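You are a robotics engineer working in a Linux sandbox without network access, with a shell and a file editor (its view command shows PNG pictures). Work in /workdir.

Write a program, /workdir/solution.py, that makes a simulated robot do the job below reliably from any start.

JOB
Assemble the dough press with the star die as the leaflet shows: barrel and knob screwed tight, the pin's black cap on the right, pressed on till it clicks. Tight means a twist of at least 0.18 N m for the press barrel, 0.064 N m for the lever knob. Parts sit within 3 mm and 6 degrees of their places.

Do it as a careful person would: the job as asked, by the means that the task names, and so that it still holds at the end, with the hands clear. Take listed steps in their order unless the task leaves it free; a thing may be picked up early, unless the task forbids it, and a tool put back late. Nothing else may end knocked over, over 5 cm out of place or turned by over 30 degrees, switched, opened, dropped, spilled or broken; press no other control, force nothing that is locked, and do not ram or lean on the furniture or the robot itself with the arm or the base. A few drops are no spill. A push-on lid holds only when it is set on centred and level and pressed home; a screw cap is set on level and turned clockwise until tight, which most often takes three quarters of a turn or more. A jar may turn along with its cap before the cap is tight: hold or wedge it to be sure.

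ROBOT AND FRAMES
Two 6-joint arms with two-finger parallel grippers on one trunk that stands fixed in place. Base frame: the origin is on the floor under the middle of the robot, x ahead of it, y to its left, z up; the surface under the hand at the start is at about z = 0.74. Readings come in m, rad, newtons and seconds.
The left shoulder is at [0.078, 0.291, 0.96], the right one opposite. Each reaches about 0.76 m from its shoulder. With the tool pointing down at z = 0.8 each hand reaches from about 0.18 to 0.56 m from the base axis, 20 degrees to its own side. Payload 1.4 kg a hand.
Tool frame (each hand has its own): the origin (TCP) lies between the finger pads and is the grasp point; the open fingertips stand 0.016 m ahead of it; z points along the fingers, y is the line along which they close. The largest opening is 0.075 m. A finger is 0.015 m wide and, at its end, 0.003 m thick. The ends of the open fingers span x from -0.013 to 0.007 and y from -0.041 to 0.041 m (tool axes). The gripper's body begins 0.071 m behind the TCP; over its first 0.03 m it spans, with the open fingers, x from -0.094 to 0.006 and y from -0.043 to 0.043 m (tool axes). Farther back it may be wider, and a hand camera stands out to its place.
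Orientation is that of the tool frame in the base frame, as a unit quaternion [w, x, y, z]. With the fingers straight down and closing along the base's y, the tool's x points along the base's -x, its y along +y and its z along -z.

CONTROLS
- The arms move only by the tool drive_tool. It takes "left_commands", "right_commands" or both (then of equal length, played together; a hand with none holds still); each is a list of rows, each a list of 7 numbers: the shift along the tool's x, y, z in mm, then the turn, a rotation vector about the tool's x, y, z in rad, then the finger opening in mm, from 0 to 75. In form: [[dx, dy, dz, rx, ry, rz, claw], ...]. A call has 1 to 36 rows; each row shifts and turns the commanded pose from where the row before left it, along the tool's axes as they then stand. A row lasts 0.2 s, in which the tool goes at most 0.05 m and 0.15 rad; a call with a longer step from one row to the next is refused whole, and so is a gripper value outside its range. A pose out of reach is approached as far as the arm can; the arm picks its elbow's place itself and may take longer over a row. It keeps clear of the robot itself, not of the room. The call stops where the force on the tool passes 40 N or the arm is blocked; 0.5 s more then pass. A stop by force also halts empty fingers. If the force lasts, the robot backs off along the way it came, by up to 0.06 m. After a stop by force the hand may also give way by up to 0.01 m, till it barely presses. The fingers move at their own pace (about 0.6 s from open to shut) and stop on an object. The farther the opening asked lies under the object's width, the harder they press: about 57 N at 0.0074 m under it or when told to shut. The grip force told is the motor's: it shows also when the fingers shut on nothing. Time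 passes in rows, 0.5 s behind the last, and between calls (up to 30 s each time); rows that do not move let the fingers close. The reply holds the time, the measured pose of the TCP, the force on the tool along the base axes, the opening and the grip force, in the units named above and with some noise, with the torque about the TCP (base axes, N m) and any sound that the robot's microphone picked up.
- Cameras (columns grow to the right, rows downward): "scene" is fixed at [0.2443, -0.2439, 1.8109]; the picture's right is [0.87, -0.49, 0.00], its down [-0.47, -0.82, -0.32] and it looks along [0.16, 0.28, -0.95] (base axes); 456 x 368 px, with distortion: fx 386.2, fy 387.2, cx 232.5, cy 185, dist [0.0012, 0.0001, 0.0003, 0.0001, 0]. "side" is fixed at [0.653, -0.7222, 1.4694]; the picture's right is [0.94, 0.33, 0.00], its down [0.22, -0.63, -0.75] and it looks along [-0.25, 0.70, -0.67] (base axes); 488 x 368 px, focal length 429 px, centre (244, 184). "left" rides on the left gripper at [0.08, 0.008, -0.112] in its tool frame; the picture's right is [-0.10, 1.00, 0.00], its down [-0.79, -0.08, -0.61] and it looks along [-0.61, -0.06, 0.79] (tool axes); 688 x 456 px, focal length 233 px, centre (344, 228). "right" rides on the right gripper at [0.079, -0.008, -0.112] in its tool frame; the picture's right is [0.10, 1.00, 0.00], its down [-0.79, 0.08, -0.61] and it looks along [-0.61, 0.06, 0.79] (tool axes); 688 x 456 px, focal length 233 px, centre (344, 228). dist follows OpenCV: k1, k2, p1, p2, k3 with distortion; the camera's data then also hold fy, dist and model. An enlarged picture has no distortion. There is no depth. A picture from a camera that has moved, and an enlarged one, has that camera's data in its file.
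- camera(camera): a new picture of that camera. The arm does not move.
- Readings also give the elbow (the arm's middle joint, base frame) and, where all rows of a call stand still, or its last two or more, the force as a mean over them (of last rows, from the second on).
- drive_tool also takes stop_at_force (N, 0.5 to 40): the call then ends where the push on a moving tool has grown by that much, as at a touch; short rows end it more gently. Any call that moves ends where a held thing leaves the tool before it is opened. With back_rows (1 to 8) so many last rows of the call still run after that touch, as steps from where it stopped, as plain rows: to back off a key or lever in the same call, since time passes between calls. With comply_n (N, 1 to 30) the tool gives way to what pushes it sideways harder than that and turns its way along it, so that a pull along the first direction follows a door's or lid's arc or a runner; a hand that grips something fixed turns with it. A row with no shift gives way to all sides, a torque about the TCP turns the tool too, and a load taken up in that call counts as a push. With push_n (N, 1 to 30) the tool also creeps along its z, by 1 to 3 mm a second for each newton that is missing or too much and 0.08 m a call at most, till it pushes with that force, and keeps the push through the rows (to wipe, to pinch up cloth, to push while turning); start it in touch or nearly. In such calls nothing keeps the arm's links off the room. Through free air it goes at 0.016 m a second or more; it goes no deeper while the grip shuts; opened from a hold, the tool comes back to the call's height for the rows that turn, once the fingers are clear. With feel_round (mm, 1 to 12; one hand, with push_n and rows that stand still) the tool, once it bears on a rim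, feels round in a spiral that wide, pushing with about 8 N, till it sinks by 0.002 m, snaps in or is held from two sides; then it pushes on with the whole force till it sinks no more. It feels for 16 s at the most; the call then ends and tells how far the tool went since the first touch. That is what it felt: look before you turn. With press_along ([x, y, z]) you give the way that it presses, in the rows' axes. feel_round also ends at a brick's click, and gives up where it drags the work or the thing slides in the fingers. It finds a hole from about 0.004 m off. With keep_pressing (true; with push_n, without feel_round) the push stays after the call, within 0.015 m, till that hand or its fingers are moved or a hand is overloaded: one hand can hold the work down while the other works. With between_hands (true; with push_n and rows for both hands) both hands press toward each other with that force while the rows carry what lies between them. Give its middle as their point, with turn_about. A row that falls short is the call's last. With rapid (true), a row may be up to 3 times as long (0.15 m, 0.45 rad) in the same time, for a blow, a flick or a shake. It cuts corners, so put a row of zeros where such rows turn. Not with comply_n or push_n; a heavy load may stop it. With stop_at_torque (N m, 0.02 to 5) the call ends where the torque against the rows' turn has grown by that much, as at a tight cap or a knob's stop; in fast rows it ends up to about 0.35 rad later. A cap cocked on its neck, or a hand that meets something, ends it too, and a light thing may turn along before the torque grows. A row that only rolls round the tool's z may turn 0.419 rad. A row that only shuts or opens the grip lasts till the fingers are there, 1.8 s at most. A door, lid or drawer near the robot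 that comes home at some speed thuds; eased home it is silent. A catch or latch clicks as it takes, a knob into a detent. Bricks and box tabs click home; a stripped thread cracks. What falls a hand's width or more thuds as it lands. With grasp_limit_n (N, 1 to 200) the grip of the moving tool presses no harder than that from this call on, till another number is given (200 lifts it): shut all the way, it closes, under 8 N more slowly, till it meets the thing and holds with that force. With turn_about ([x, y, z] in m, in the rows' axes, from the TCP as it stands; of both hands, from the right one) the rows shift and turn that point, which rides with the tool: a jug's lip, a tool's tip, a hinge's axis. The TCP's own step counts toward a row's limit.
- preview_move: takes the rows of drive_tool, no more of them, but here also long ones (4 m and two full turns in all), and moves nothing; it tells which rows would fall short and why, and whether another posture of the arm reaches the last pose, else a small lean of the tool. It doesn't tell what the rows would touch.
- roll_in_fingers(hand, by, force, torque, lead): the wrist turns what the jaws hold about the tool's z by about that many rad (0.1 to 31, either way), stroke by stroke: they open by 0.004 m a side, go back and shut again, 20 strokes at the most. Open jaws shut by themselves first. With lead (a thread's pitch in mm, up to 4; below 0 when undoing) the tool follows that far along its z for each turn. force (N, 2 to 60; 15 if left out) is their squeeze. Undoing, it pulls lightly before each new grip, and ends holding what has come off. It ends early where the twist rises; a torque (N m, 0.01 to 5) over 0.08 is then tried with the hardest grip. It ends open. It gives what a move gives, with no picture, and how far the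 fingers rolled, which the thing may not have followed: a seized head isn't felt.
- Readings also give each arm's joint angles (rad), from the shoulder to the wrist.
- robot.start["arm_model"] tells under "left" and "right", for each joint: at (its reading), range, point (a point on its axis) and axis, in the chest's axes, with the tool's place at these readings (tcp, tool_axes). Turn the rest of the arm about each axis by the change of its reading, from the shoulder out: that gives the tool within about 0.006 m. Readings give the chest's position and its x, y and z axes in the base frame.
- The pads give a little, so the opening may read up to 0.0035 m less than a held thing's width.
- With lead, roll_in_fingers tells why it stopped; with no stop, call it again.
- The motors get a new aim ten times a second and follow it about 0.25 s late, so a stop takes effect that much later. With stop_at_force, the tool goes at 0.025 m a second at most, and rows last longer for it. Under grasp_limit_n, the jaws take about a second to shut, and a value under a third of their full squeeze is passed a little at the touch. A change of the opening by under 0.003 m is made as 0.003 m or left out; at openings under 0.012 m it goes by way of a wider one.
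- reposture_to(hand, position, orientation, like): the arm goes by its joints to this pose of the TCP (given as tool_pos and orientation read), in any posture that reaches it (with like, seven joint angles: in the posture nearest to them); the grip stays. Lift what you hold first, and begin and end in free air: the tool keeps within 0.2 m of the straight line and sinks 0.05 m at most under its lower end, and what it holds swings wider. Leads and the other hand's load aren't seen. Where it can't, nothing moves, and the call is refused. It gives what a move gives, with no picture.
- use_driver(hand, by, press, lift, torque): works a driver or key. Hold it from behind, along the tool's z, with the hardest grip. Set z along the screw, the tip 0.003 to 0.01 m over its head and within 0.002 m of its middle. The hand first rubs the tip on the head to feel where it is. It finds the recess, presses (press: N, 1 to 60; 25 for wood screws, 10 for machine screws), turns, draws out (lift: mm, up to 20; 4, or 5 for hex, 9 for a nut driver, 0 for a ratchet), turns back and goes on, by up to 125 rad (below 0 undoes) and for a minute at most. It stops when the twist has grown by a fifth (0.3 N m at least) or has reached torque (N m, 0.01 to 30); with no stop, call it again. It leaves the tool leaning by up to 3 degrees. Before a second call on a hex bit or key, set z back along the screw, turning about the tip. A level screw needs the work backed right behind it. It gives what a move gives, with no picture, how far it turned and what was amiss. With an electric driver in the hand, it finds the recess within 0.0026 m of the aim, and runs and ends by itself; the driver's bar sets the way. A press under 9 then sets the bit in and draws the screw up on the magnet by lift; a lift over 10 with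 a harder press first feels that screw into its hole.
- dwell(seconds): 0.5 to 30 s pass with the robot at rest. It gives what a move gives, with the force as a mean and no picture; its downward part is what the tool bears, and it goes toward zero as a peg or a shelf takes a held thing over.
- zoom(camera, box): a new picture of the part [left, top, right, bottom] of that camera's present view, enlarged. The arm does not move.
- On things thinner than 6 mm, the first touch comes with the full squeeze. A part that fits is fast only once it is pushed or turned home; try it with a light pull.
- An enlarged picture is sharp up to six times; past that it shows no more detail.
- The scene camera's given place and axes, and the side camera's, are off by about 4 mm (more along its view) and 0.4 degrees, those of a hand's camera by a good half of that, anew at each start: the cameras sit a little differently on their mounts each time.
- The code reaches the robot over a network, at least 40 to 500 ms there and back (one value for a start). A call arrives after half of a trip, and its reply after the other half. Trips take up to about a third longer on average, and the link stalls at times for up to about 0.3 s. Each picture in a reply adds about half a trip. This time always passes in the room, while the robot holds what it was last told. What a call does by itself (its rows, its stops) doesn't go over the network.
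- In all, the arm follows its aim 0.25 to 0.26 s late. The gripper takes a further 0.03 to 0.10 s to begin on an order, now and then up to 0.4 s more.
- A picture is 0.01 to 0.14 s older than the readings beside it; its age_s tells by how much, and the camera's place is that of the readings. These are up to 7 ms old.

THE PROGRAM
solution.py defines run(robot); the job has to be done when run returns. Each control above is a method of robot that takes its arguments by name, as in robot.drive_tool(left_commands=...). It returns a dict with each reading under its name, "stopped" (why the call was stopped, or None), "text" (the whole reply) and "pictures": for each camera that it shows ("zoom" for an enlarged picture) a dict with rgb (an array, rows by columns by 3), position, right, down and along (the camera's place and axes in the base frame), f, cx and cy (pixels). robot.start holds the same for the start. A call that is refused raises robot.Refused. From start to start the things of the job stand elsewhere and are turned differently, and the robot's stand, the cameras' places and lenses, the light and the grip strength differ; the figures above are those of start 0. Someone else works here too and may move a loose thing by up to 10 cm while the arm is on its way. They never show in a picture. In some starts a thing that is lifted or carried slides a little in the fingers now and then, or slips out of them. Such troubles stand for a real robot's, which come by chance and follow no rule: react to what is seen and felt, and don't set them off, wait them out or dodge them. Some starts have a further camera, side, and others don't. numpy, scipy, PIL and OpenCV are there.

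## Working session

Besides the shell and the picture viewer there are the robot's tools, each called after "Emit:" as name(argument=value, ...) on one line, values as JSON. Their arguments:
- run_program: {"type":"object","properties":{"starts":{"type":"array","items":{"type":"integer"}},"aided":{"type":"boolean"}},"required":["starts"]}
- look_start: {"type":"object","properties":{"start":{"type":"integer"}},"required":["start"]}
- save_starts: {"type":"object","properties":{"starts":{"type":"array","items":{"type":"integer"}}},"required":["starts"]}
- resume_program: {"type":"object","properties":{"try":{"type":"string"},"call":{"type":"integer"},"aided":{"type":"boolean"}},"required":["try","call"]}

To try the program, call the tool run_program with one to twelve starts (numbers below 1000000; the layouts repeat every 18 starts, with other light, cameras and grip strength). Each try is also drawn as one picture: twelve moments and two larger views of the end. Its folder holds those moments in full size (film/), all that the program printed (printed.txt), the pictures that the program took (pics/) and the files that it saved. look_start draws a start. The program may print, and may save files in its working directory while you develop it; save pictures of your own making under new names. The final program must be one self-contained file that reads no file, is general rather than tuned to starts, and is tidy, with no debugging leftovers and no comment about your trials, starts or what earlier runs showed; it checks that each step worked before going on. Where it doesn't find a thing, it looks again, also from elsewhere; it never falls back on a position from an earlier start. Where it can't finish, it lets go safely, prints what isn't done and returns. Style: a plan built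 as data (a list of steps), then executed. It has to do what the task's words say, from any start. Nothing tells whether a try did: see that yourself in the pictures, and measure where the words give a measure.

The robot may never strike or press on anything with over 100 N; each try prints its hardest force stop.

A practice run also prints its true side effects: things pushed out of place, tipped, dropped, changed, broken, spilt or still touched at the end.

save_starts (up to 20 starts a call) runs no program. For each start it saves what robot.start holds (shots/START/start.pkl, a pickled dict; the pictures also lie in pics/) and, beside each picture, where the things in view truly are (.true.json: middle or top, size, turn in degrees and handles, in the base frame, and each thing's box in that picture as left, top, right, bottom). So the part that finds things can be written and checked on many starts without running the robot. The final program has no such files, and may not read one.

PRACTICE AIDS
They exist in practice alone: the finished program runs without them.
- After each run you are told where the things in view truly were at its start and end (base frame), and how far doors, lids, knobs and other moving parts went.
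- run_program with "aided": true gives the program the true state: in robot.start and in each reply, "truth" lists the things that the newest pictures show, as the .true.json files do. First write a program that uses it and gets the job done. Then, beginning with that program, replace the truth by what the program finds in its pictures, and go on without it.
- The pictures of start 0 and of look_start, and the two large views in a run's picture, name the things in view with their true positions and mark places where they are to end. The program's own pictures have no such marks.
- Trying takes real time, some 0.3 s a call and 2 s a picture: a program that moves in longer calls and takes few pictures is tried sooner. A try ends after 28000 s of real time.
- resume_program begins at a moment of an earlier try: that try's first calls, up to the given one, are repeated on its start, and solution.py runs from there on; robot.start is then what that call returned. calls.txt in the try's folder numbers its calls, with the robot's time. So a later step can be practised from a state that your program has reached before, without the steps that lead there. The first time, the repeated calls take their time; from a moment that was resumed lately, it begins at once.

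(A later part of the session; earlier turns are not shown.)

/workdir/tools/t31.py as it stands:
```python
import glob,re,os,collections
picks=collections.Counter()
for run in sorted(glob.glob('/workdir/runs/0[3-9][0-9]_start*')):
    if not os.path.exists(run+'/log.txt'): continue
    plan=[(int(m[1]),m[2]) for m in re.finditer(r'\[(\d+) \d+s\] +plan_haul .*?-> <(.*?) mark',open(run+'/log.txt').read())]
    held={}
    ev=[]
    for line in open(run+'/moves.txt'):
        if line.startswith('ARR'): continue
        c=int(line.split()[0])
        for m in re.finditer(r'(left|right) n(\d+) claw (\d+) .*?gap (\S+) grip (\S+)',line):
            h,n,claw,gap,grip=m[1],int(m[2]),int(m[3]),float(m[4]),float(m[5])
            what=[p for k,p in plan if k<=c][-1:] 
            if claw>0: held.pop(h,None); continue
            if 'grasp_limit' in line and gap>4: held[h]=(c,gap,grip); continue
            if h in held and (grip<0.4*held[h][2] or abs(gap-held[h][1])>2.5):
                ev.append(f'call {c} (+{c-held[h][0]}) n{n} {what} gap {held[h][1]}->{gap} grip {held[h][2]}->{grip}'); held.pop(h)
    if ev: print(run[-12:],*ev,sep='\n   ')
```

```bash
cd /workdir; cat src_ext/h_survey.py; cat src_ext/d_parts.py
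```

```text
# ---------------------------------------------------------------- finding things

GRID = np.stack(np.meshgrid(np.arange(150.0, 901, 5), np.arange(-480.0, 481, 5), [TABLE_Z], indexing="ij"), -1)[:, :, 0]


def on_grid(values, places):
    """The values of the grid's cells at some places, or 0 beyond it."""
    cells = ((places[..., :2] - GRID[0, 0, :2])[..., ::-1] / 5).astype(np.float32)
    found = cv2.remap(values.astype(np.float32), cells.reshape(len(cells), -1, 2), None, cv2.INTER_LINEAR)
    return found.reshape(places.shape[:-1])


def disc(radius):
    return cv2.getStructuringElement(cv2.MORPH_ELLIPSE, (2 * radius + 1,) * 2)


class Backdrop:
    """The boards that lean back behind the work: for each y of the grid, the x at which they meet the table."""

    def __init__(self):
        self.foot = np.full(GRID.shape[1], GRID[-1, 0, 0])

    def beyond(self, points):
        return points[..., 0] - np.interp(points[..., 1], GRID[0, :, 1], self.foot)

    def gaps(self, balls):
        return np.minimum(0.82 * (0.7 * (balls[:, 2] - TABLE_Z) - self.beyond(balls)) - balls[:, 3], ROOMY)


class Scan:
    """A whole view from one camera, in which things are sought."""

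    def __init__(self, cell, arm=None):
        self.cell, self.arm = cell, arm
        self.view = cell.look(arm) if arm else cell.picture("scene")
        self.features = self.view.features(cv2.GaussianBlur(self.view.rgb, (0, 0), 0.6))
        self.open = np.ones(self.features.shape[:2], np.uint8)
        for hider in (other for other in cell.arms.values() if other is not arm):
            balls = hider.balls(hider.joints, load=hider.load)[0]
            depths = (balls[:, :3] - self.view.eye) @ self.view.at[:3, 2]
            for pixel, radius, depth in zip(self.view.pixels(balls[:, :3]), balls[:, 3], depths):
                if depth > 60:
                    cv2.circle(self.open, tuple(pixel.astype(int).tolist()), int(self.view.f[0] * (radius + 10) / depth), 0, -1)
        if arm:
            self.open[self.covered([Body(hand_shapes(arm.gap), arm.tool)], 4)] = 0
        self.bare, self.within = self.table_top()

    def covered(self, bodies, margin, paints=PAINTS):
        """The pixels that those shapes of some bodies cover which have one of these paints."""
        mask = np.zeros_like(self.open)
        for body, shape in ((body, shape) for body in bodies for shape in body.shapes if shape.paint in paints):
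            points = carry(body.at, shape.balls()[:, :3] if isinstance(shape, Turned) else shape.corners)
            cv2.fillConvexPoly(mask, cv2.convexHull(self.view.pixels(points).clip(-3000, 3000).round().astype(np.int32)), 1)
        return cv2.dilate(mask, disc(margin)) > 0

    def like(self, paint):
        return likeness(self.features, PAINT_VALUES[PAINT_INDEX[paint]], 0.55).astype(np.float32)

    def from_above(self, image):
        return cv2.remap(image.astype(np.float32), self.view.pixels(GRID).astype(np.float32), None, cv2.INTER_LINEAR) > 0.5

    def table_top(self):
        """The cells of the grid that show bare table, and those that lie within its edges."""
        red, blue, light = np.moveaxis(self.features, -1, 0)
        neutral = (blue - red > -0.14) & (np.maximum(np.abs(red), np.abs(blue)) < 0.22)
        bare = self.from_above(neutral & (light > -0.7) & (self.open > 0))
        _, labels, stats, _ = cv2.connectedComponentsWithStats(cv2.erode(bare.astype(np.uint8), disc(3)))
        points = np.argwhere((labels > 0) & (stats[labels, cv2.CC_STAT_AREA] > 300))[:, ::-1]
        within = np.zeros(bare.shape, np.uint8)
        if len(points):
            cv2.fillConvexPoly(within, cv2.convexHull(points.astype(np.int32)), 1)
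        return bare, cv2.dilate(within, disc(2)) > 0

    def map_backdrop(self):
        shown = self.from_above(self.open * ~self.covered(self.cell.bodies(), 2))
        pale = self.from_above(self.like("white")) & ~self.bare & shown & (GRID[..., 0] > 560) & (GRID[..., 1] < 300)
        board = cv2.morphologyEx(cv2.morphologyEx(pale.astype(np.uint8), cv2.MORPH_OPEN, disc(1)), cv2.MORPH_CLOSE, disc(2))
        _, labels, stats, _ = cv2.connectedComponentsWithStats(board)
        board = (stats[labels, cv2.CC_STAT_AREA] > 500) & (labels > 0)
        foot = np.where(board, GRID[..., 0], GRID[-1, 0, 0]).min(0)
        self.cell.backdrop.foot = minimum_filter1d(median_filter(foot, 15), 17) - 3

    def map_clutter(self):
        """Takes whatever else stands on the table for a prism as high as the parts are."""
        cell = self.cell
        shown = self.from_above(self.open * ~self.covered(cell.bodies(), 3))
        occupied = shown & self.within & ~self.bare & (cell.backdrop.beyond(GRID) < -10)
        count, labels = cv2.connectedComponents(cv2.morphologyEx(occupied.astype(np.uint8), cv2.MORPH_OPEN, disc(3)))
        outlines = [GRID[cv2.dilate((labels == label).astype(np.uint8), disc(2)) > 0] for label in range(1, count)]
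        cell.clutter = [Body([Convex("white", np.r_[points, points + 66 * EZ])], np.eye(4))
                        for points in (points[ConvexHull(points[:, :2]).vertices] for points in outlines)]
        edged = np.pad((self.within & self.from_above(self.open)).astype(np.uint8), 1)
        cell.inland = np.maximum(cell.inland, 5 * cv2.distanceTransform(edged, cv2.DIST_L2, 5)[1:-1, 1:-1])

    def patches(self, name, like):
        """The pixels in the middle of the likeliest patches of a thing's paint."""
        size = np.ptp(telltale(name).corners, axis=0)[:2].prod() ** 0.5
        blur = max(0.3 * size * self.view.f[0] / (self.view.eye[2] - TABLE_Z), 1.0)
        heap = cv2.GaussianBlur(like, (0, 0), blur) - 0.7 * cv2.GaussianBlur(like, (0, 0), 2.5 * blur)
        peaks = np.argwhere((heap == cv2.dilate(heap, disc(int(2 * blur)))) & (heap > max(0.06, 0.3 * heap.max())))
        return peaks[np.argsort(-heap[tuple(peaks.T)])[:4], ::-1]

    def match(self, body, paint, like, others):
        """Slides a body over the table to where its paint best covers a patch; returns how well, and the pose."""
        pixels = self.view.pixels(body.corners())
        middle, step = (pixels.min(0) + pixels.max(0)) / 2, max(np.ptp(pixels, axis=0).max() / 30, 0.7)
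        grid = middle + step * np.stack(np.meshgrid(*[np.arange(-32, 33)] * 2), -1)
        _, number, paints = self.view.cast([body] + others, grid[14:-14, 14:-14].reshape(-1, 2))
        mask = ((number >= 0) & (number < len(body.shapes)) & (paints == PAINT_INDEX[paint])).reshape(37, 37).astype(np.float32)
        patch = cv2.remap(like, grid.astype(np.float32), None, cv2.INTER_LINEAR)
        merits = cv2.matchTemplate(patch, 1.8 * mask - 0.8 * cv2.dilate(mask, disc(3)), cv2.TM_CCORR) / max(mask.sum(), 20)
        best = np.array(np.unravel_index(merits.argmax(), merits.shape))[::-1] - 14
        a, b = self.view.at_height([middle, middle + step * best], body.corners()[:, 2].mean())
        return merits.max(), shift(*b - a) @ body.at

    def support(self, pixel, height):
        """The pose of the spot, on the table or on the stand's base, under a point that is seen at some height."""
        x, y, _ = place = self.view.at_height(pixel, TABLE_Z + BASE_TOP + height)
        if self.cell.knows("stand") and (np.abs(carry(invert(self.cell.stand), place)[:2]) < BASE_HALF).all():
            return on_table(x, y) @ shift(z=BASE_TOP)
        return on_table(*self.view.at_height(pixel, TABLE_Z + height)[:2])

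    def guesses(self, name):
        """Poses that a thing may have, the likeliest first."""
        cell, paint = self.cell, telltale(name).paint
        others = cell.bodies([name] + ([] if cell.knows("stand") else ["stand", *cell.mounted]))
        alike = [other for other, value in PAINTS.items() if likeness(np.array(value), PAINT_VALUES[PAINT_INDEX[paint]]) > 0.2]
        like = self.like(paint) * self.open * ~self.covered(others, 1, alike)
        places = self.view.at_height(np.stack(np.meshgrid(*map(np.arange, self.view.size)), -1), TABLE_Z + 15)
        like *= on_grid((self.within | (cell.inland > 0)).astype(np.float32), places) * (cell.backdrop.beyond(places) < 5)
        pixels, found = self.patches(name, like), []
        if name == "block" and "pin" in cell.loose:
            pixels = np.r_[pixels, [self.view.pixels(carry(cell.loose["pin"], (0, 0, 17)))]]
        for pixel, rest in itertools.product(pixels, RESTS[name] + TOPPLED.get(name, []) * (name in cell.familiar)):
            middle = middle_of(name, rest)
            spot = self.support(pixel, middle[2])
            yaws = [0] if is_round(name, rest) else np.arange(0, 90 if name == "block" else 360, 15) * DEG
            tried = [self.match(showing(name, spot @ turn(EZ, yaw) @ shift(*-middle[:2]) @ rest), paint, like, others) for yaw in yaws]
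            merits = np.array([merit for merit, _ in tried])
            found += [tried[i] for i in np.flatnonzero(merits == maximum_filter1d(merits, 7, mode="wrap"))]
        mirages = [at for seen, at in cell.mirages if seen == name and not self.arm]
        found = [(merit, at) for merit, at in found if not any(is_near(name, at, mirage) for mirage in mirages)]
        least = max([0.2] + [0.6 * merit for merit, _ in found])
        return [at for merit, at in sorted(found, key=lambda pair: -pair[0])[:14] if merit > least]

    def locate(self, name):
        """The pose of a thing, made out in enlarged views of its likeliest places, or None."""
        cell, best, view = self.cell, None, None
        riders = cell.mounted if name == "stand" else {}
        for at in self.guesses(name):
            body = showing(name, at)
            if view is None or not view.inside(view.pixels(body.corners())).all():
                view = cell.look(self.arm, [body], 30) if self.arm else cell.picture("scene", self.view, around([body], 30), 5.0)
            others = cell.hiding([name, *riders]) + [Body(SHAPES[rider], at @ seat) for rider, seat in riders.items()]
            fit = Fit([view], body, on_its_support(body, 4.0, 6.0), others)
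            if fit.good and fit.merit > 0.42 and (best is None or fit.merit > best.merit):
                best = fit
        return best and best.at

    def presence(self, name):
        """From 0 to 1: how well a loose thing still shows in its place; 1 if that place is hidden."""
        body = showing(name, self.cell.loose[name])
        if not self.view.inside(self.view.pixels(body.corners().mean(0))) or not self.open[self.covered([body], 0)].all():
            return 1.0
        cover, shown = self.view.cover(body, self.cell.bodies([name]))
        return cover if shown > 0.6 else 1.0

    def update(self, wary=False):
        """Seeks whatever is unknown or has left its place; if wary, also what may have shifted."""
        cell = self.cell
        for name, presence in [(name, self.presence(name)) for name in cell.loose]:
            if presence < 0.2:
                del cell.loose[name]
            elif wary and presence < 0.7 and (at := self.locate(name)) is not None and not is_near(name, at, cell.loose[name]):
                cell.loose[name] = at
                cell.unsure.add(name)
        for name in RESTS:
            at = None if cell.knows(name) or (cell.lost_stand and name != "stand") else self.locate(name)
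            if at is not None and name == "stand":
                cell.calibration.set_stand(at, 5.0)
                cell.lost_stand = False
            elif at is not None:
                cell.loose[name] = at
                (cell.unsure if name in cell.familiar else cell.familiar).add(name)


def middle_of(name, at):
    return carry(at, telltale(name).corners.mean(0))


def is_near(name, a, b):
    return np.linalg.norm(middle_of(name, a) - middle_of(name, b)) < 14


def viewpoints(cell, arm, target, distances=(110, 150, 200)):
    """Free tool poses from which a hand's camera sees a place, and their postures."""
    heading = np.arctan2(target[1] - 300 * SIDES[arm.hand], target[0] - 60)
    choices = itertools.product(range(-45, 46, 15), range(0, 51, 10), (-20, 0, 20), distances)
    tools = np.array([shift(*target) @ down(heading + yaw * DEG, pitch * DEG, lean * DEG) @ shift(20, 0, -distance)
                      for yaw, pitch, lean, distance in choices])
    joints = arm.joints_for(tools)
    tools = tools[(joint_room(joints) > 0.15) & (np.abs(np.nan_to_num(joints[:, 5])) < 1.3)]
    if len(tools):
        tools = tools[np.minimum(*cell.clearance(arm, arm.joints_for(tools), later=True)) > 24]
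    return tools, arm.joints_for(tools)


LOOKOUTS = [(380, 60), (400, 260), (560, 130)]


def overview(cell, wary=False):
    """Takes in the scene camera's view, with the hands out of its way."""
    for arm in sorted(cell.arms.values(), key=lambda arm: not arm.part):
        with suppress(Trouble):
            cell.rest(arm, PARKED if arm.part else TUCKED)
    scan = Scan(cell)
    if not cell.inland.any():
        scan.map_backdrop()
    scan.update(wary)
    if cell.knows("stand") and not any(arm.part for arm in cell.arms.values()):
        scan.map_backdrop()
        scan.map_clutter()


def survey(cell, wanted):
    """Finds everything with the scene camera; the hands' cameras go on to seek those wanted things that it misses."""
    overview(cell, wary=True)
    for (x, y), arm in itertools.product(LOOKOUTS, cell.arms.values()):
        if arm.part or all(map(cell.knows, wanted)):
            continue
        tools, joints = viewpoints(cell, arm, (x, y * SIDES[arm.hand], TABLE_Z + 90), (170, 220))
        high = tools[:, 2, 3] > TABLE_Z + POST_TOP + 40
        if high.any():
            with suppress(Trouble):  # Another lookout may serve.
                cell.travel(arm, tools[high][np.argmax(joint_room(joints[high]) + cell.random.normal(0, 0.1, high.sum()))])
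            Scan(cell, arm).update()
            overview(cell)
    missing = [name for name in wanted if not cell.knows(name)]
    if missing:
        cell.mirages.clear()
        raise Trouble("not found: " + ", ".join(missing))


HOLES = {"cap": [UPRIGHT], "knob": [UPRIGHT],
         "lever": [shift(8 * side, 72, 11) @ turn(EY, -90 * DEG * side) for side in (1, -1)]}


def hole_evidence(view, at, others):
    """Positive if a view shows a dark hole that leads along a pose's z, negative if it should but does not."""
    facing = at[:3, 2] @ unit(at[:3, 3] - view.eye)
    hole, rim = (view.pixels(carry(at, np.concatenate([along_circle(r, 1.0)[0] for r in radii]))) for radii in ((1.5, 2.7), (7,)))
    if facing < 0.2 or not view.inside(rim).all() or view.cast(others, hole)[0].min() < np.linalg.norm(at[:3, 3] - view.eye):
        return 0.0
    inner, outer = (colour_features(view.sample(pixels[None])[0])[:, 2] for pixels in (hole, rim))
    return (np.clip((np.percentile(outer, 30) - inner.mean()) / 0.2, 0, 2) - 0.7) * min(2 * facing, 1)


def stud_evidence(view, at, others):
    """Positive if a view shows the stud of a lever at this pose, negative if it should but does not."""
    bar, stud = (Body([shape], at) for shape in SHAPES["lever"])
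    fit = Fit([view], stud, freedom(0.7, 0), others + [bar], search=False)
    return (2 * fit.support - 0.8) * min(fit.count / 15, 1)


def rate_poses(cell, view, name, poses, likeliest):
    """Marks for the poses that a loose part may have; the view's own offset is found with the likeliest."""
    body, others = Body(SHAPES[name], likeliest), cell.hiding([name])
    offset = Fit([view], body, on_its_support(body, 6.0, 0.5 if name in STUBBY else 6.0, 3.0), others).at @ invert(likeliest)
    bodies = [Body(SHAPES[name], offset @ at) for at in poses]
    fits = [Fit([view], body, on_its_support(body, 3.0, 4.0), others, search=False) for body in bodies]
    return np.array([fit.support + 0.3 * sum(hole_evidence(view, fit.at @ hole, others) for hole in HOLES.get(name, []))
                     + 0.3 * (name == "lever" and stud_evidence(view, fit.at, others)) for fit in fits])


def examine(cell, name):
    """Makes out from several sides how a part lies that may have toppled."""
    found, rests = cell.loose[name], RESTS[name] + TOPPLED[name]
    spot, middle = found @ invert(nearest_rest(name, found)), middle_of(name, found)
    turnings = 30 if name in STUBBY else 2
    poses = [spot @ turn(EZ, 2 * np.pi * i / turnings) @ rest
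             for rest in rests for i in range(1 if is_round(name, rest) else turnings)]
    marks, sights = 0.1 * (np.arange(len(poses)) == 0), [EZ]
    for _ in range(4):
        choices = [(arm, tool) for arm in cell.arms.values() if not arm.part for tool in viewpoints(cell, arm, middle, (70, 110))[0]]
        if not choices:
            raise Trouble(f"no way to look at the {name}")
        ways = unit([(tool @ arm.mount)[:3, 3] - middle for arm, tool in choices])
        index = np.argmax(cdist(ways, sights).min(1) + np.abs(ways @ found[:3, 2]) + cell.random.normal(0, 0.03, len(ways)))
        cell.travel(*choices[index])
        sights.append(ways[index])
        marks = marks + rate_poses(cell, cell.look(choices[index][0], [Body(SHAPES[name], found)], 25), name, poses, found)
        found = poses[marks.argmax()]
    cell.loose[name] = found
    if found[2, 2] > 0.99:
        cell.unsure.discard(name)


# ---------------------------------------------------------------- the parts and the hand

# The stand's frame lies under the middle of its base, with y toward the post and x to the leaflet's right.
BASE_TOP, NECK_TOP, SLOT_FLOOR, POST_TOP = 19.6, 83.9, 168.5, 194.0
BASE_HALF = np.array([55, 107.5])
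NECK_Y, POST_Y, POST_HALF, SLOT_HALF, SLOT_END = -7.8, (61.6, 97.2), 20.3, 8.45, 89.8
PIVOT, PIN_SHAFT = np.array([0, 77.8, 179.5]), 54.2
STUD = np.array([0, -69.8, 22.0])

# Each loose part has its frame under the middle of its foot, with z along its axis.
SHAPES = {
    "stand": [Block("wood", (-55, 55), (-107.5, 107.5), (2.7, BASE_TOP), 2.0),
              Block("wood", (-20.1, 20.1), POST_Y, (BASE_TOP, SLOT_FLOOR), 1.2),
              Block("wood", (-POST_HALF, -SLOT_HALF), POST_Y, (SLOT_FLOOR, POST_TOP), 0.8),
              Block("wood", (SLOT_HALF, POST_HALF), POST_Y, (SLOT_FLOOR, POST_TOP), 0.8),
              Block("wood", (-SLOT_HALF, SLOT_HALF), (SLOT_END, POST_Y[1]), (SLOT_FLOOR, POST_TOP)),
              Block("white", (-30.9, 30.9), (-38.6, POST_Y[0]), (60, 71.9)),
              Turned("white", [(14.8, 71.9), (21.9, 71.9), (21.9, 83), (16.5, NECK_TOP), (14.8, 82.4)], shift(y=NECK_Y), (2, 4)),
              Block("white", (28.5, 35.5), (-39.5, 26.5), (BASE_TOP, 25.6), plain=True),
              Block("white", (-35.5, -28.5), (-39.5, 26.5), (BASE_TOP, 25.6), plain=True),
              Block("white", (-28.5, 28.5), (20.3, 26.5), (BASE_TOP, 25.6), plain=True)],
    "dish": [Turned("rust", [(0, 0), (26.8, 0), (27, 21.4), (24.9, 21.4), (24.9, 2.5), (0, 2.5)], rims=(1, 2, 3))],
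    "die": [Turned("yellow", [(0, 0), (14.4, 0), (14.4, 6), (21.5, 6), (21.5, 14), (20.5, 15), (0, 15)], rims=(3, 4, 5))],
    "barrel": [Turned("blue", [(22.8, 0), (27, 0), (27, 22), (24.6, 25), (24.6, 69.7), (18, 69.7), (18, 20), (22.8, 20)],
                      rims=(0, 1, 4, 5))],
    "piston": [Turned("white", [(0, 0), (16, 0), (17.4, 1.5), (17.4, 42), (12.1, 42), (12.1, 72), (9, 75), (0, 75)],
                      rims=(1, 2, 3, 5, 6))],
    "lever": [Block("green", (-7.95, 7.95), (-84, 84), (0, STUD[2]), 0.9),
              Turned("steel", [(0, 0), (3.9, 0), (3.9, 10.7), (0, 10.7)], shift(*STUD), (2,))],
    "pin": [Turned("steel", [(0, -0.3), (2.45, -0.3), (4, 1.2), (4, PIN_SHAFT), (0, PIN_SHAFT)], rims=(1, 2)),
            Turned("orange", [(0, PIN_SHAFT), (9.85, PIN_SHAFT), (10.85, PIN_SHAFT + 1), (10.85, 68.1), (8.9, 70), (0, 70)],
                   rims=(1, 2, 3, 4))],
    "cap": [Turned("black", [(0, 0), (9.8, 0), (10.8, 1), (10.8, 16.1), (9, 18.1), (0, 18.1)], rims=(1, 2, 3, 4))],
    "knob": [Turned("red", [(0, 0), (8.8, 0), (14.7, 5.4), (17.1, 12.3), (17.1, 21.3), (14.9, 28.2), (9.2, 33.3), (0, 33.3)],
                    smooth=True)],
    "block": [Block("wood", (-22, 22), (-22, 22), (0, 44.7), 1.0)],
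}
SHAPES["noodle die"] = [Turned("purple", SHAPES["die"][0].profile, rims=(3, 4, 5))]


def resting(name, degrees):
    """The pose of a part that is tilted about its y and touches a level surface, with its middle over the origin."""
    tilt = turn(EY, degrees * DEG)
    points = carry(tilt, np.concatenate([shape.section for shape in SHAPES[name]]))
    return shift(-carry(tilt, telltale(name).corners.mean(0))[0], 0, -points[:, 2].min()) @ tilt


def telltale(name):
    """The shape by whose paint a thing is sought."""
    return SHAPES[name][-1 if name == "pin" else 0]


# How the things rest when they are laid out, in the order in which they are sought, and how they may after a fall.
UPRIGHT, REVERSED, IN_BLOCK = np.eye(4), turn(EZ, np.pi), shift(z=5)
RESTS = {"stand": [UPRIGHT], "pin": [IN_BLOCK, resting("pin", 82.6)], "block": [UPRIGHT], "dish": [UPRIGHT], "die": [UPRIGHT],
         "barrel": [UPRIGHT, resting("barrel", 93)], "piston": [UPRIGHT, resting("piston", 90)], "lever": [UPRIGHT],
         "cap": [UPRIGHT], "knob": [UPRIGHT], "noodle die": [UPRIGHT]}
TOPPLED = {name: [resting(name, tilt) for tilt in tilts] for name, tilts in
           {"dish": [90, 180], "die": [90, 180], "barrel": [180], "lever": [90, -90], "cap": [90, 180],
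            "knob": [42, 71, 90, 109, 138, 180]}.items()}
STUBBY = ("cap", "knob")  # Their outline hardly tells which way they lie.


def nearest_rest(name, at):
    return max(RESTS[name] + TOPPLED.get(name, []), key=lambda rest: rest[2, :3] @ at[2, :3])


def is_round(name, at):
    """Whether a thing at this pose looks the same from all sides."""
    return isinstance(SHAPES[name][0], Turned) and abs(at[2, 2]) > 0.99


def showing(name, at):
    """A loose thing without the piece of it that is sunk in its block."""
    return Body(SHAPES[name][1:] if name == "pin" and at[2, 2] > 0.9 else SHAPES[name], at)


# Where each part ends, in the stand's frame.
SEATS = {
    "dish": shift(0, -7, BASE_TOP),
    "die": shift(0, NECK_Y, NECK_TOP - 6),
    "barrel": shift(0, NECK_Y, 74.2),
    "piston": shift(0, NECK_Y, NECK_TOP + 9),
    "lever": shift(0, SLOT_END - 84, SLOT_FLOOR),
    "pin": shift(*PIVOT) @ turn(EY, -90 * DEG) @ shift(z=POST_HALF - PIN_SHAFT),
    "cap": shift(*PIVOT) @ turn(EY, 90 * DEG) @ shift(z=POST_HALF),
    "knob": shift(0, SLOT_END - 84, SLOT_FLOOR) @ shift(*STUD),
}

# How far each part may be off its seat once it is in: shifts (mm) and turns (degrees) in its own frame.
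PLAY = {"dish": ((2, 4, 0.3), (0.5, 0.5, 0)), "die": ((0.7, 0.7, 2), (2, 2, 0)), "barrel": ((0.7, 0.7, 2), (1.5, 1.5, 0)),
        "piston": ((0.7, 0.7, 4), (1, 1, 0)), "lever": ((0.5, 2.5, 0.4), (0.7, 0.5, 2)), "pin": ((0.5, 0.5, 3), (1, 1, 0)),
        "cap": ((0.5, 0.5, 3), (1, 1, 0)), "knob": ((0.6, 0.6, 2), (1, 1, 0))}
STEPS_OUT = {"dish": -12 * EY, "lever": -8 * EY, "pin": 12 * EZ}

# Sections of a finger: z, its x from and to, and its thickness at these two edges.
FINGER = np.array([(16, -6.5, 5.5, 3, 3), (-19, -40, 6, 6, 14), (-43, -86, 6, 10, 26), (-66, -92, 6, 14, 33)], float)
HAND_BALLS = np.array([(x, y, -80, 18) for x in (-82, -57, -32, -7) for y in (-34, -11, 11, 34)]
                      + [(-75, y, -95, 22) for y in (-14, 14)] + [(-44, 0, z, 38) for z in (-110, -140, -170)]
                      + [(x, 0, -122, 14) for x in (5, 25, 45, 65)] + [(88, 0, -123, 27)], float)


def finger_section(z):
    low, high, thin, thick = [np.interp(-z, -FINGER[:, 0], column) for column in FINGER[:, 1:].T]
    return np.array([(low, 0, z), (high, 0, z), (high, thick, z), (low, thin, z)])


def finger_skin():
    points = []
    for z in (16, 10, 4, -3, -11, -21, -33, -45, -56, -66):
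        corners = finger_section(z)
        for a, b in zip(corners, np.roll(corners, -1, 0)):
            points += list(np.linspace(a, b, 1 + int(np.linalg.norm(b - a) / (11 - z / 8)), endpoint=False))
    return np.array(points)


FINGER_SKIN = finger_skin()


def hand_balls(gap):
    """Balls that cover the hand, in the tool frame, with its fingers this far apart."""
    skin = np.c_[FINGER_SKIN + [0, gap / 2, 0], np.clip(-FINGER_SKIN[:, 2] / 20, 0, 3)]
    return np.r_[skin, skin * [1, -1, 1, 1], HAND_BALLS]


def hand_shapes(gap):
    """The hand as far as it hides things from its own camera."""
    pieces = [np.r_[finger_section(a), finger_section(b)] + [0, gap / 2, 0] for a, b in zip(FINGER[:, 0], FINGER[1:, 0])]
    return ([Convex("hand", piece * [1, sign, 1]) for sign in (-1, 1) for piece in pieces]
            + [Block("hand", (-96, 8), (-48, 48), (-101, -64), plain=True)])


def link_balls(frames):
    """Balls that cover the links, for a stack of joint frames."""
    local = [(1, [(0, 0, z, 48) for z in (130, 200, 264)]), (2, [(x, 0, 55, 50) for x in (50, 115, 180, 245)]),
             (3, [(40, 0, 40, 48), (74, 0, 65, 48), (74, 0, 0, 45)])]
    return np.concatenate([carry_balls(frames[i], np.array(balls, float)) for i, balls in local], -2)


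# The robot's own plate and pole with the margin that it keeps from them, and the wall with its door on the left.
ROOM = Body([Block("hand", (-60, 167), (-410, 410), (820, 917)), Block("hand", (-55, 55), (-55, 55), (897, 1500)),
             Block("white", (-400, 1000), (468, 600), (0, 1800)), Block("white", (-400, 200), (395, 600), (995, 1050))],
            np.eye(4))
```

```bash
cd /workdir; python3 tools/t31.py 2>&1 | cut -c1-200 | tail -50; grep -n "examine\|unsure\|TOPPLED" src/*.py | cut -c1-170
```

```text
   call 119 (+3) n23 ['barrel right hold 35'] gap 48.3->3.2 grip 27.2->0.2
   call 386 (+1) n5 ['cap right hold 5'] gap 21.0->21.7 grip 57.1->0.2
/032_start10
   call 266 (+3) n19 ['lever left hold 7'] gap 15.6->0.0 grip 36.3->18.9
   call 406 (+3) n17 ['cap right hold 5'] gap 20.7->0.0 grip 57.6->42.5
/033_start11
   call 127 (+1) n5 ['lever left hold 10'] gap 15.6->0.0 grip 36.8->45.0
/036_start15
   call 143 (+3) n22 ['barrel left hold 1'] gap 49.0->0.0 grip 29.7->10.5
   call 181 (+3) n19 ['knob left hold 2'] gap 32.9->0.0 grip 28.5->41.6
   call 420 (+3) n20 ['lever left hold 7'] gap 15.6->0.0 grip 37.2->0.1
s/036_start2
   call 256 (+5) n21 ['piston right hold 4'] gap 23.0->0.0 grip 29.5->19.3
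s/037_start2
   call 364 (+1) n5 ['lever left hold 38'] gap 15.8->0.0 grip 38.1->46.4
/038_start17
   call 272 (+5) n4 ['lever left hold 66'] gap 6.7->0.0 grip 42.5->0.0
/040_start42
   call 287 (+1) n5 ['lever left hold 38'] gap 15.6->16.5 grip 42.8->0.0
   call 334 (+1) n5 ['lever left hold 38'] gap 15.6->16.3 grip 42.7->0.4
   call 383 (+1) n5 ['lever left hold 84'] gap 21.5->5.0 grip 41.1->0.2
/040_start47
   call 286 (+1) n5 ['lever left hold 38'] gap 15.6->0.0 grip 36.2->39.7
/041_start48
   call 340 (+1) n5 ['lever left hold 8'] gap 15.8->9.7 grip 35.5->0.0
/043_start43
   call 65 (+3) n18 ['dish left hold 9'] gap 52.8->0.0 grip 26.1->38.3
   call 304 (+4) n19 ['pin left hold 10'] gap 20.5->0.0 grip 52.6->41.1
/043_start45
   call 127 (+4) n9 ['lever left hold 8'] gap 15.8->0.0 grip 36.7->45.3
   call 531 (+4) n22 ['pin left hold 10'] gap 20.5->0.0 grip 59.4->40.7
   call 641 (+3) n18 ['cap right hold 0'] gap 20.9->0.0 grip 60.1->46.3
   call 735 (+3) n36 ['cap right hold 10'] gap 20.9->0.0 grip 59.8->45.4
/043_start54
   call 102 (+3) n16 ['die left hold 4'] gap 41.8->0.0 grip 26.4->43.7
   call 415 (+3) n15 ['cap right hold 2'] gap 20.7->0.0 grip 56.8->43.4
   call 552 (+3) n16 ['knob left hold 3'] gap 32.6->0.0 grip 27.8->44.2
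/043_start56
   call 277 (+6) n3 ['lever left hold 0'] gap 15.6->16.0 grip 36.7->0.2
   call 415 (+3) n16 ['pin left hold 8'] gap 20.6->0.0 grip 59.7->46.2
/044_start57
   call 165 (+3) n36 ['barrel right hold 35'] gap 48.3->28.6 grip 26.9->0.1
/044_start60
   call 116 (+1) n5 ['dish left hold 9'] gap 53.2->38.8 grip 24.7->0.1
   call 198 (+1) n5 ['barrel right hold 1'] gap 49.0->49.8 grip 30.7->0.1
   call 433 (+1) n14 ['pin left hold 8'] gap 20.6->0.0 grip 52.3->40.4
/045_start58
   call 420 (+3) n35 ['cap right hold 5'] gap 20.7->0.0 grip 58.0->29.8
/048_start78
   call 347 (+1) n5 ['lever left hold 38'] gap 15.6->0.0 grip 42.5->0.1
src/d_parts.py:60:TOPPLED = {name: [resting(name, tilt) for tilt in tilts] for name, tilts in
src/d_parts.py:66:    return max(RESTS[name] + TOPPLED.get(name, []), key=lambda rest: rest[2, :3] @ at[2, :3])
src/g_cell.py:13:    A familiar thing, once seen, may have toppled when it is found anew; till that is looked into, it is unsure.
src/g_cell.py:22:        self.familiar, self.unsure, self.mirages = set(), set(), []
src/h_survey.py:136:        for pixel, rest in itertools.product(pixels, RESTS[name] + TOPPLED.get(name, []) * (name in cell.familiar)):
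src/h_survey.py:178:                cell.unsure.add(name)
src/h_survey.py:186:                (cell.unsure if name in cell.familiar else cell.familiar).add(name)
src/h_survey.py:277:def examine(cell, name):
src/h_survey.py:279:    found, rests = cell.loose[name], RESTS[name] + TOPPLED[name]
src/h_survey.py:297:        cell.unsure.discard(name)
src/i_grips.py:67:    "barrel": RESTS["barrel"], "piston": RESTS["piston"], "lever": [UPRIGHT, *TOPPLED["lever"]], "pin": RESTS["pin"][1:],
src/j_handle.py:115:    if name in cell.unsure and name in TOPPLED and name in cell.loose:
src/j_handle.py:116:        examine(cell, name)
```

```bash
cd /workdir; for s in 83 84 86 87 89 90 91 92 93 94; do cmp solution.py runs/049_start$s/solution.py && echo "$s same, done=$(grep -c '^done' runs/049_start$s/printed.txt) notdone=$(grep -c '^not done' runs/049_start$s/printed.txt) slips=$(grep -c 'left the tool' runs/049_start$s/printed.txt)"; done; python3 -m py_compile solution.py && echo compiles
```

```text
83 same, done=18 notdone=0 slips=0
84 same, done=18 notdone=0 slips=1
86 same, done=18 notdone=0 slips=0
87 same, done=18 notdone=0 slips=0
89 same, done=18 notdone=0 slips=1
90 same, done=18 notdone=0 slips=0
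91 same, done=18 notdone=0 slips=0
92 same, done=18 notdone=0 slips=1
93 same, done=19 notdone=0 slips=0
94 same, done=18 notdone=0 slips=1
compiles
```

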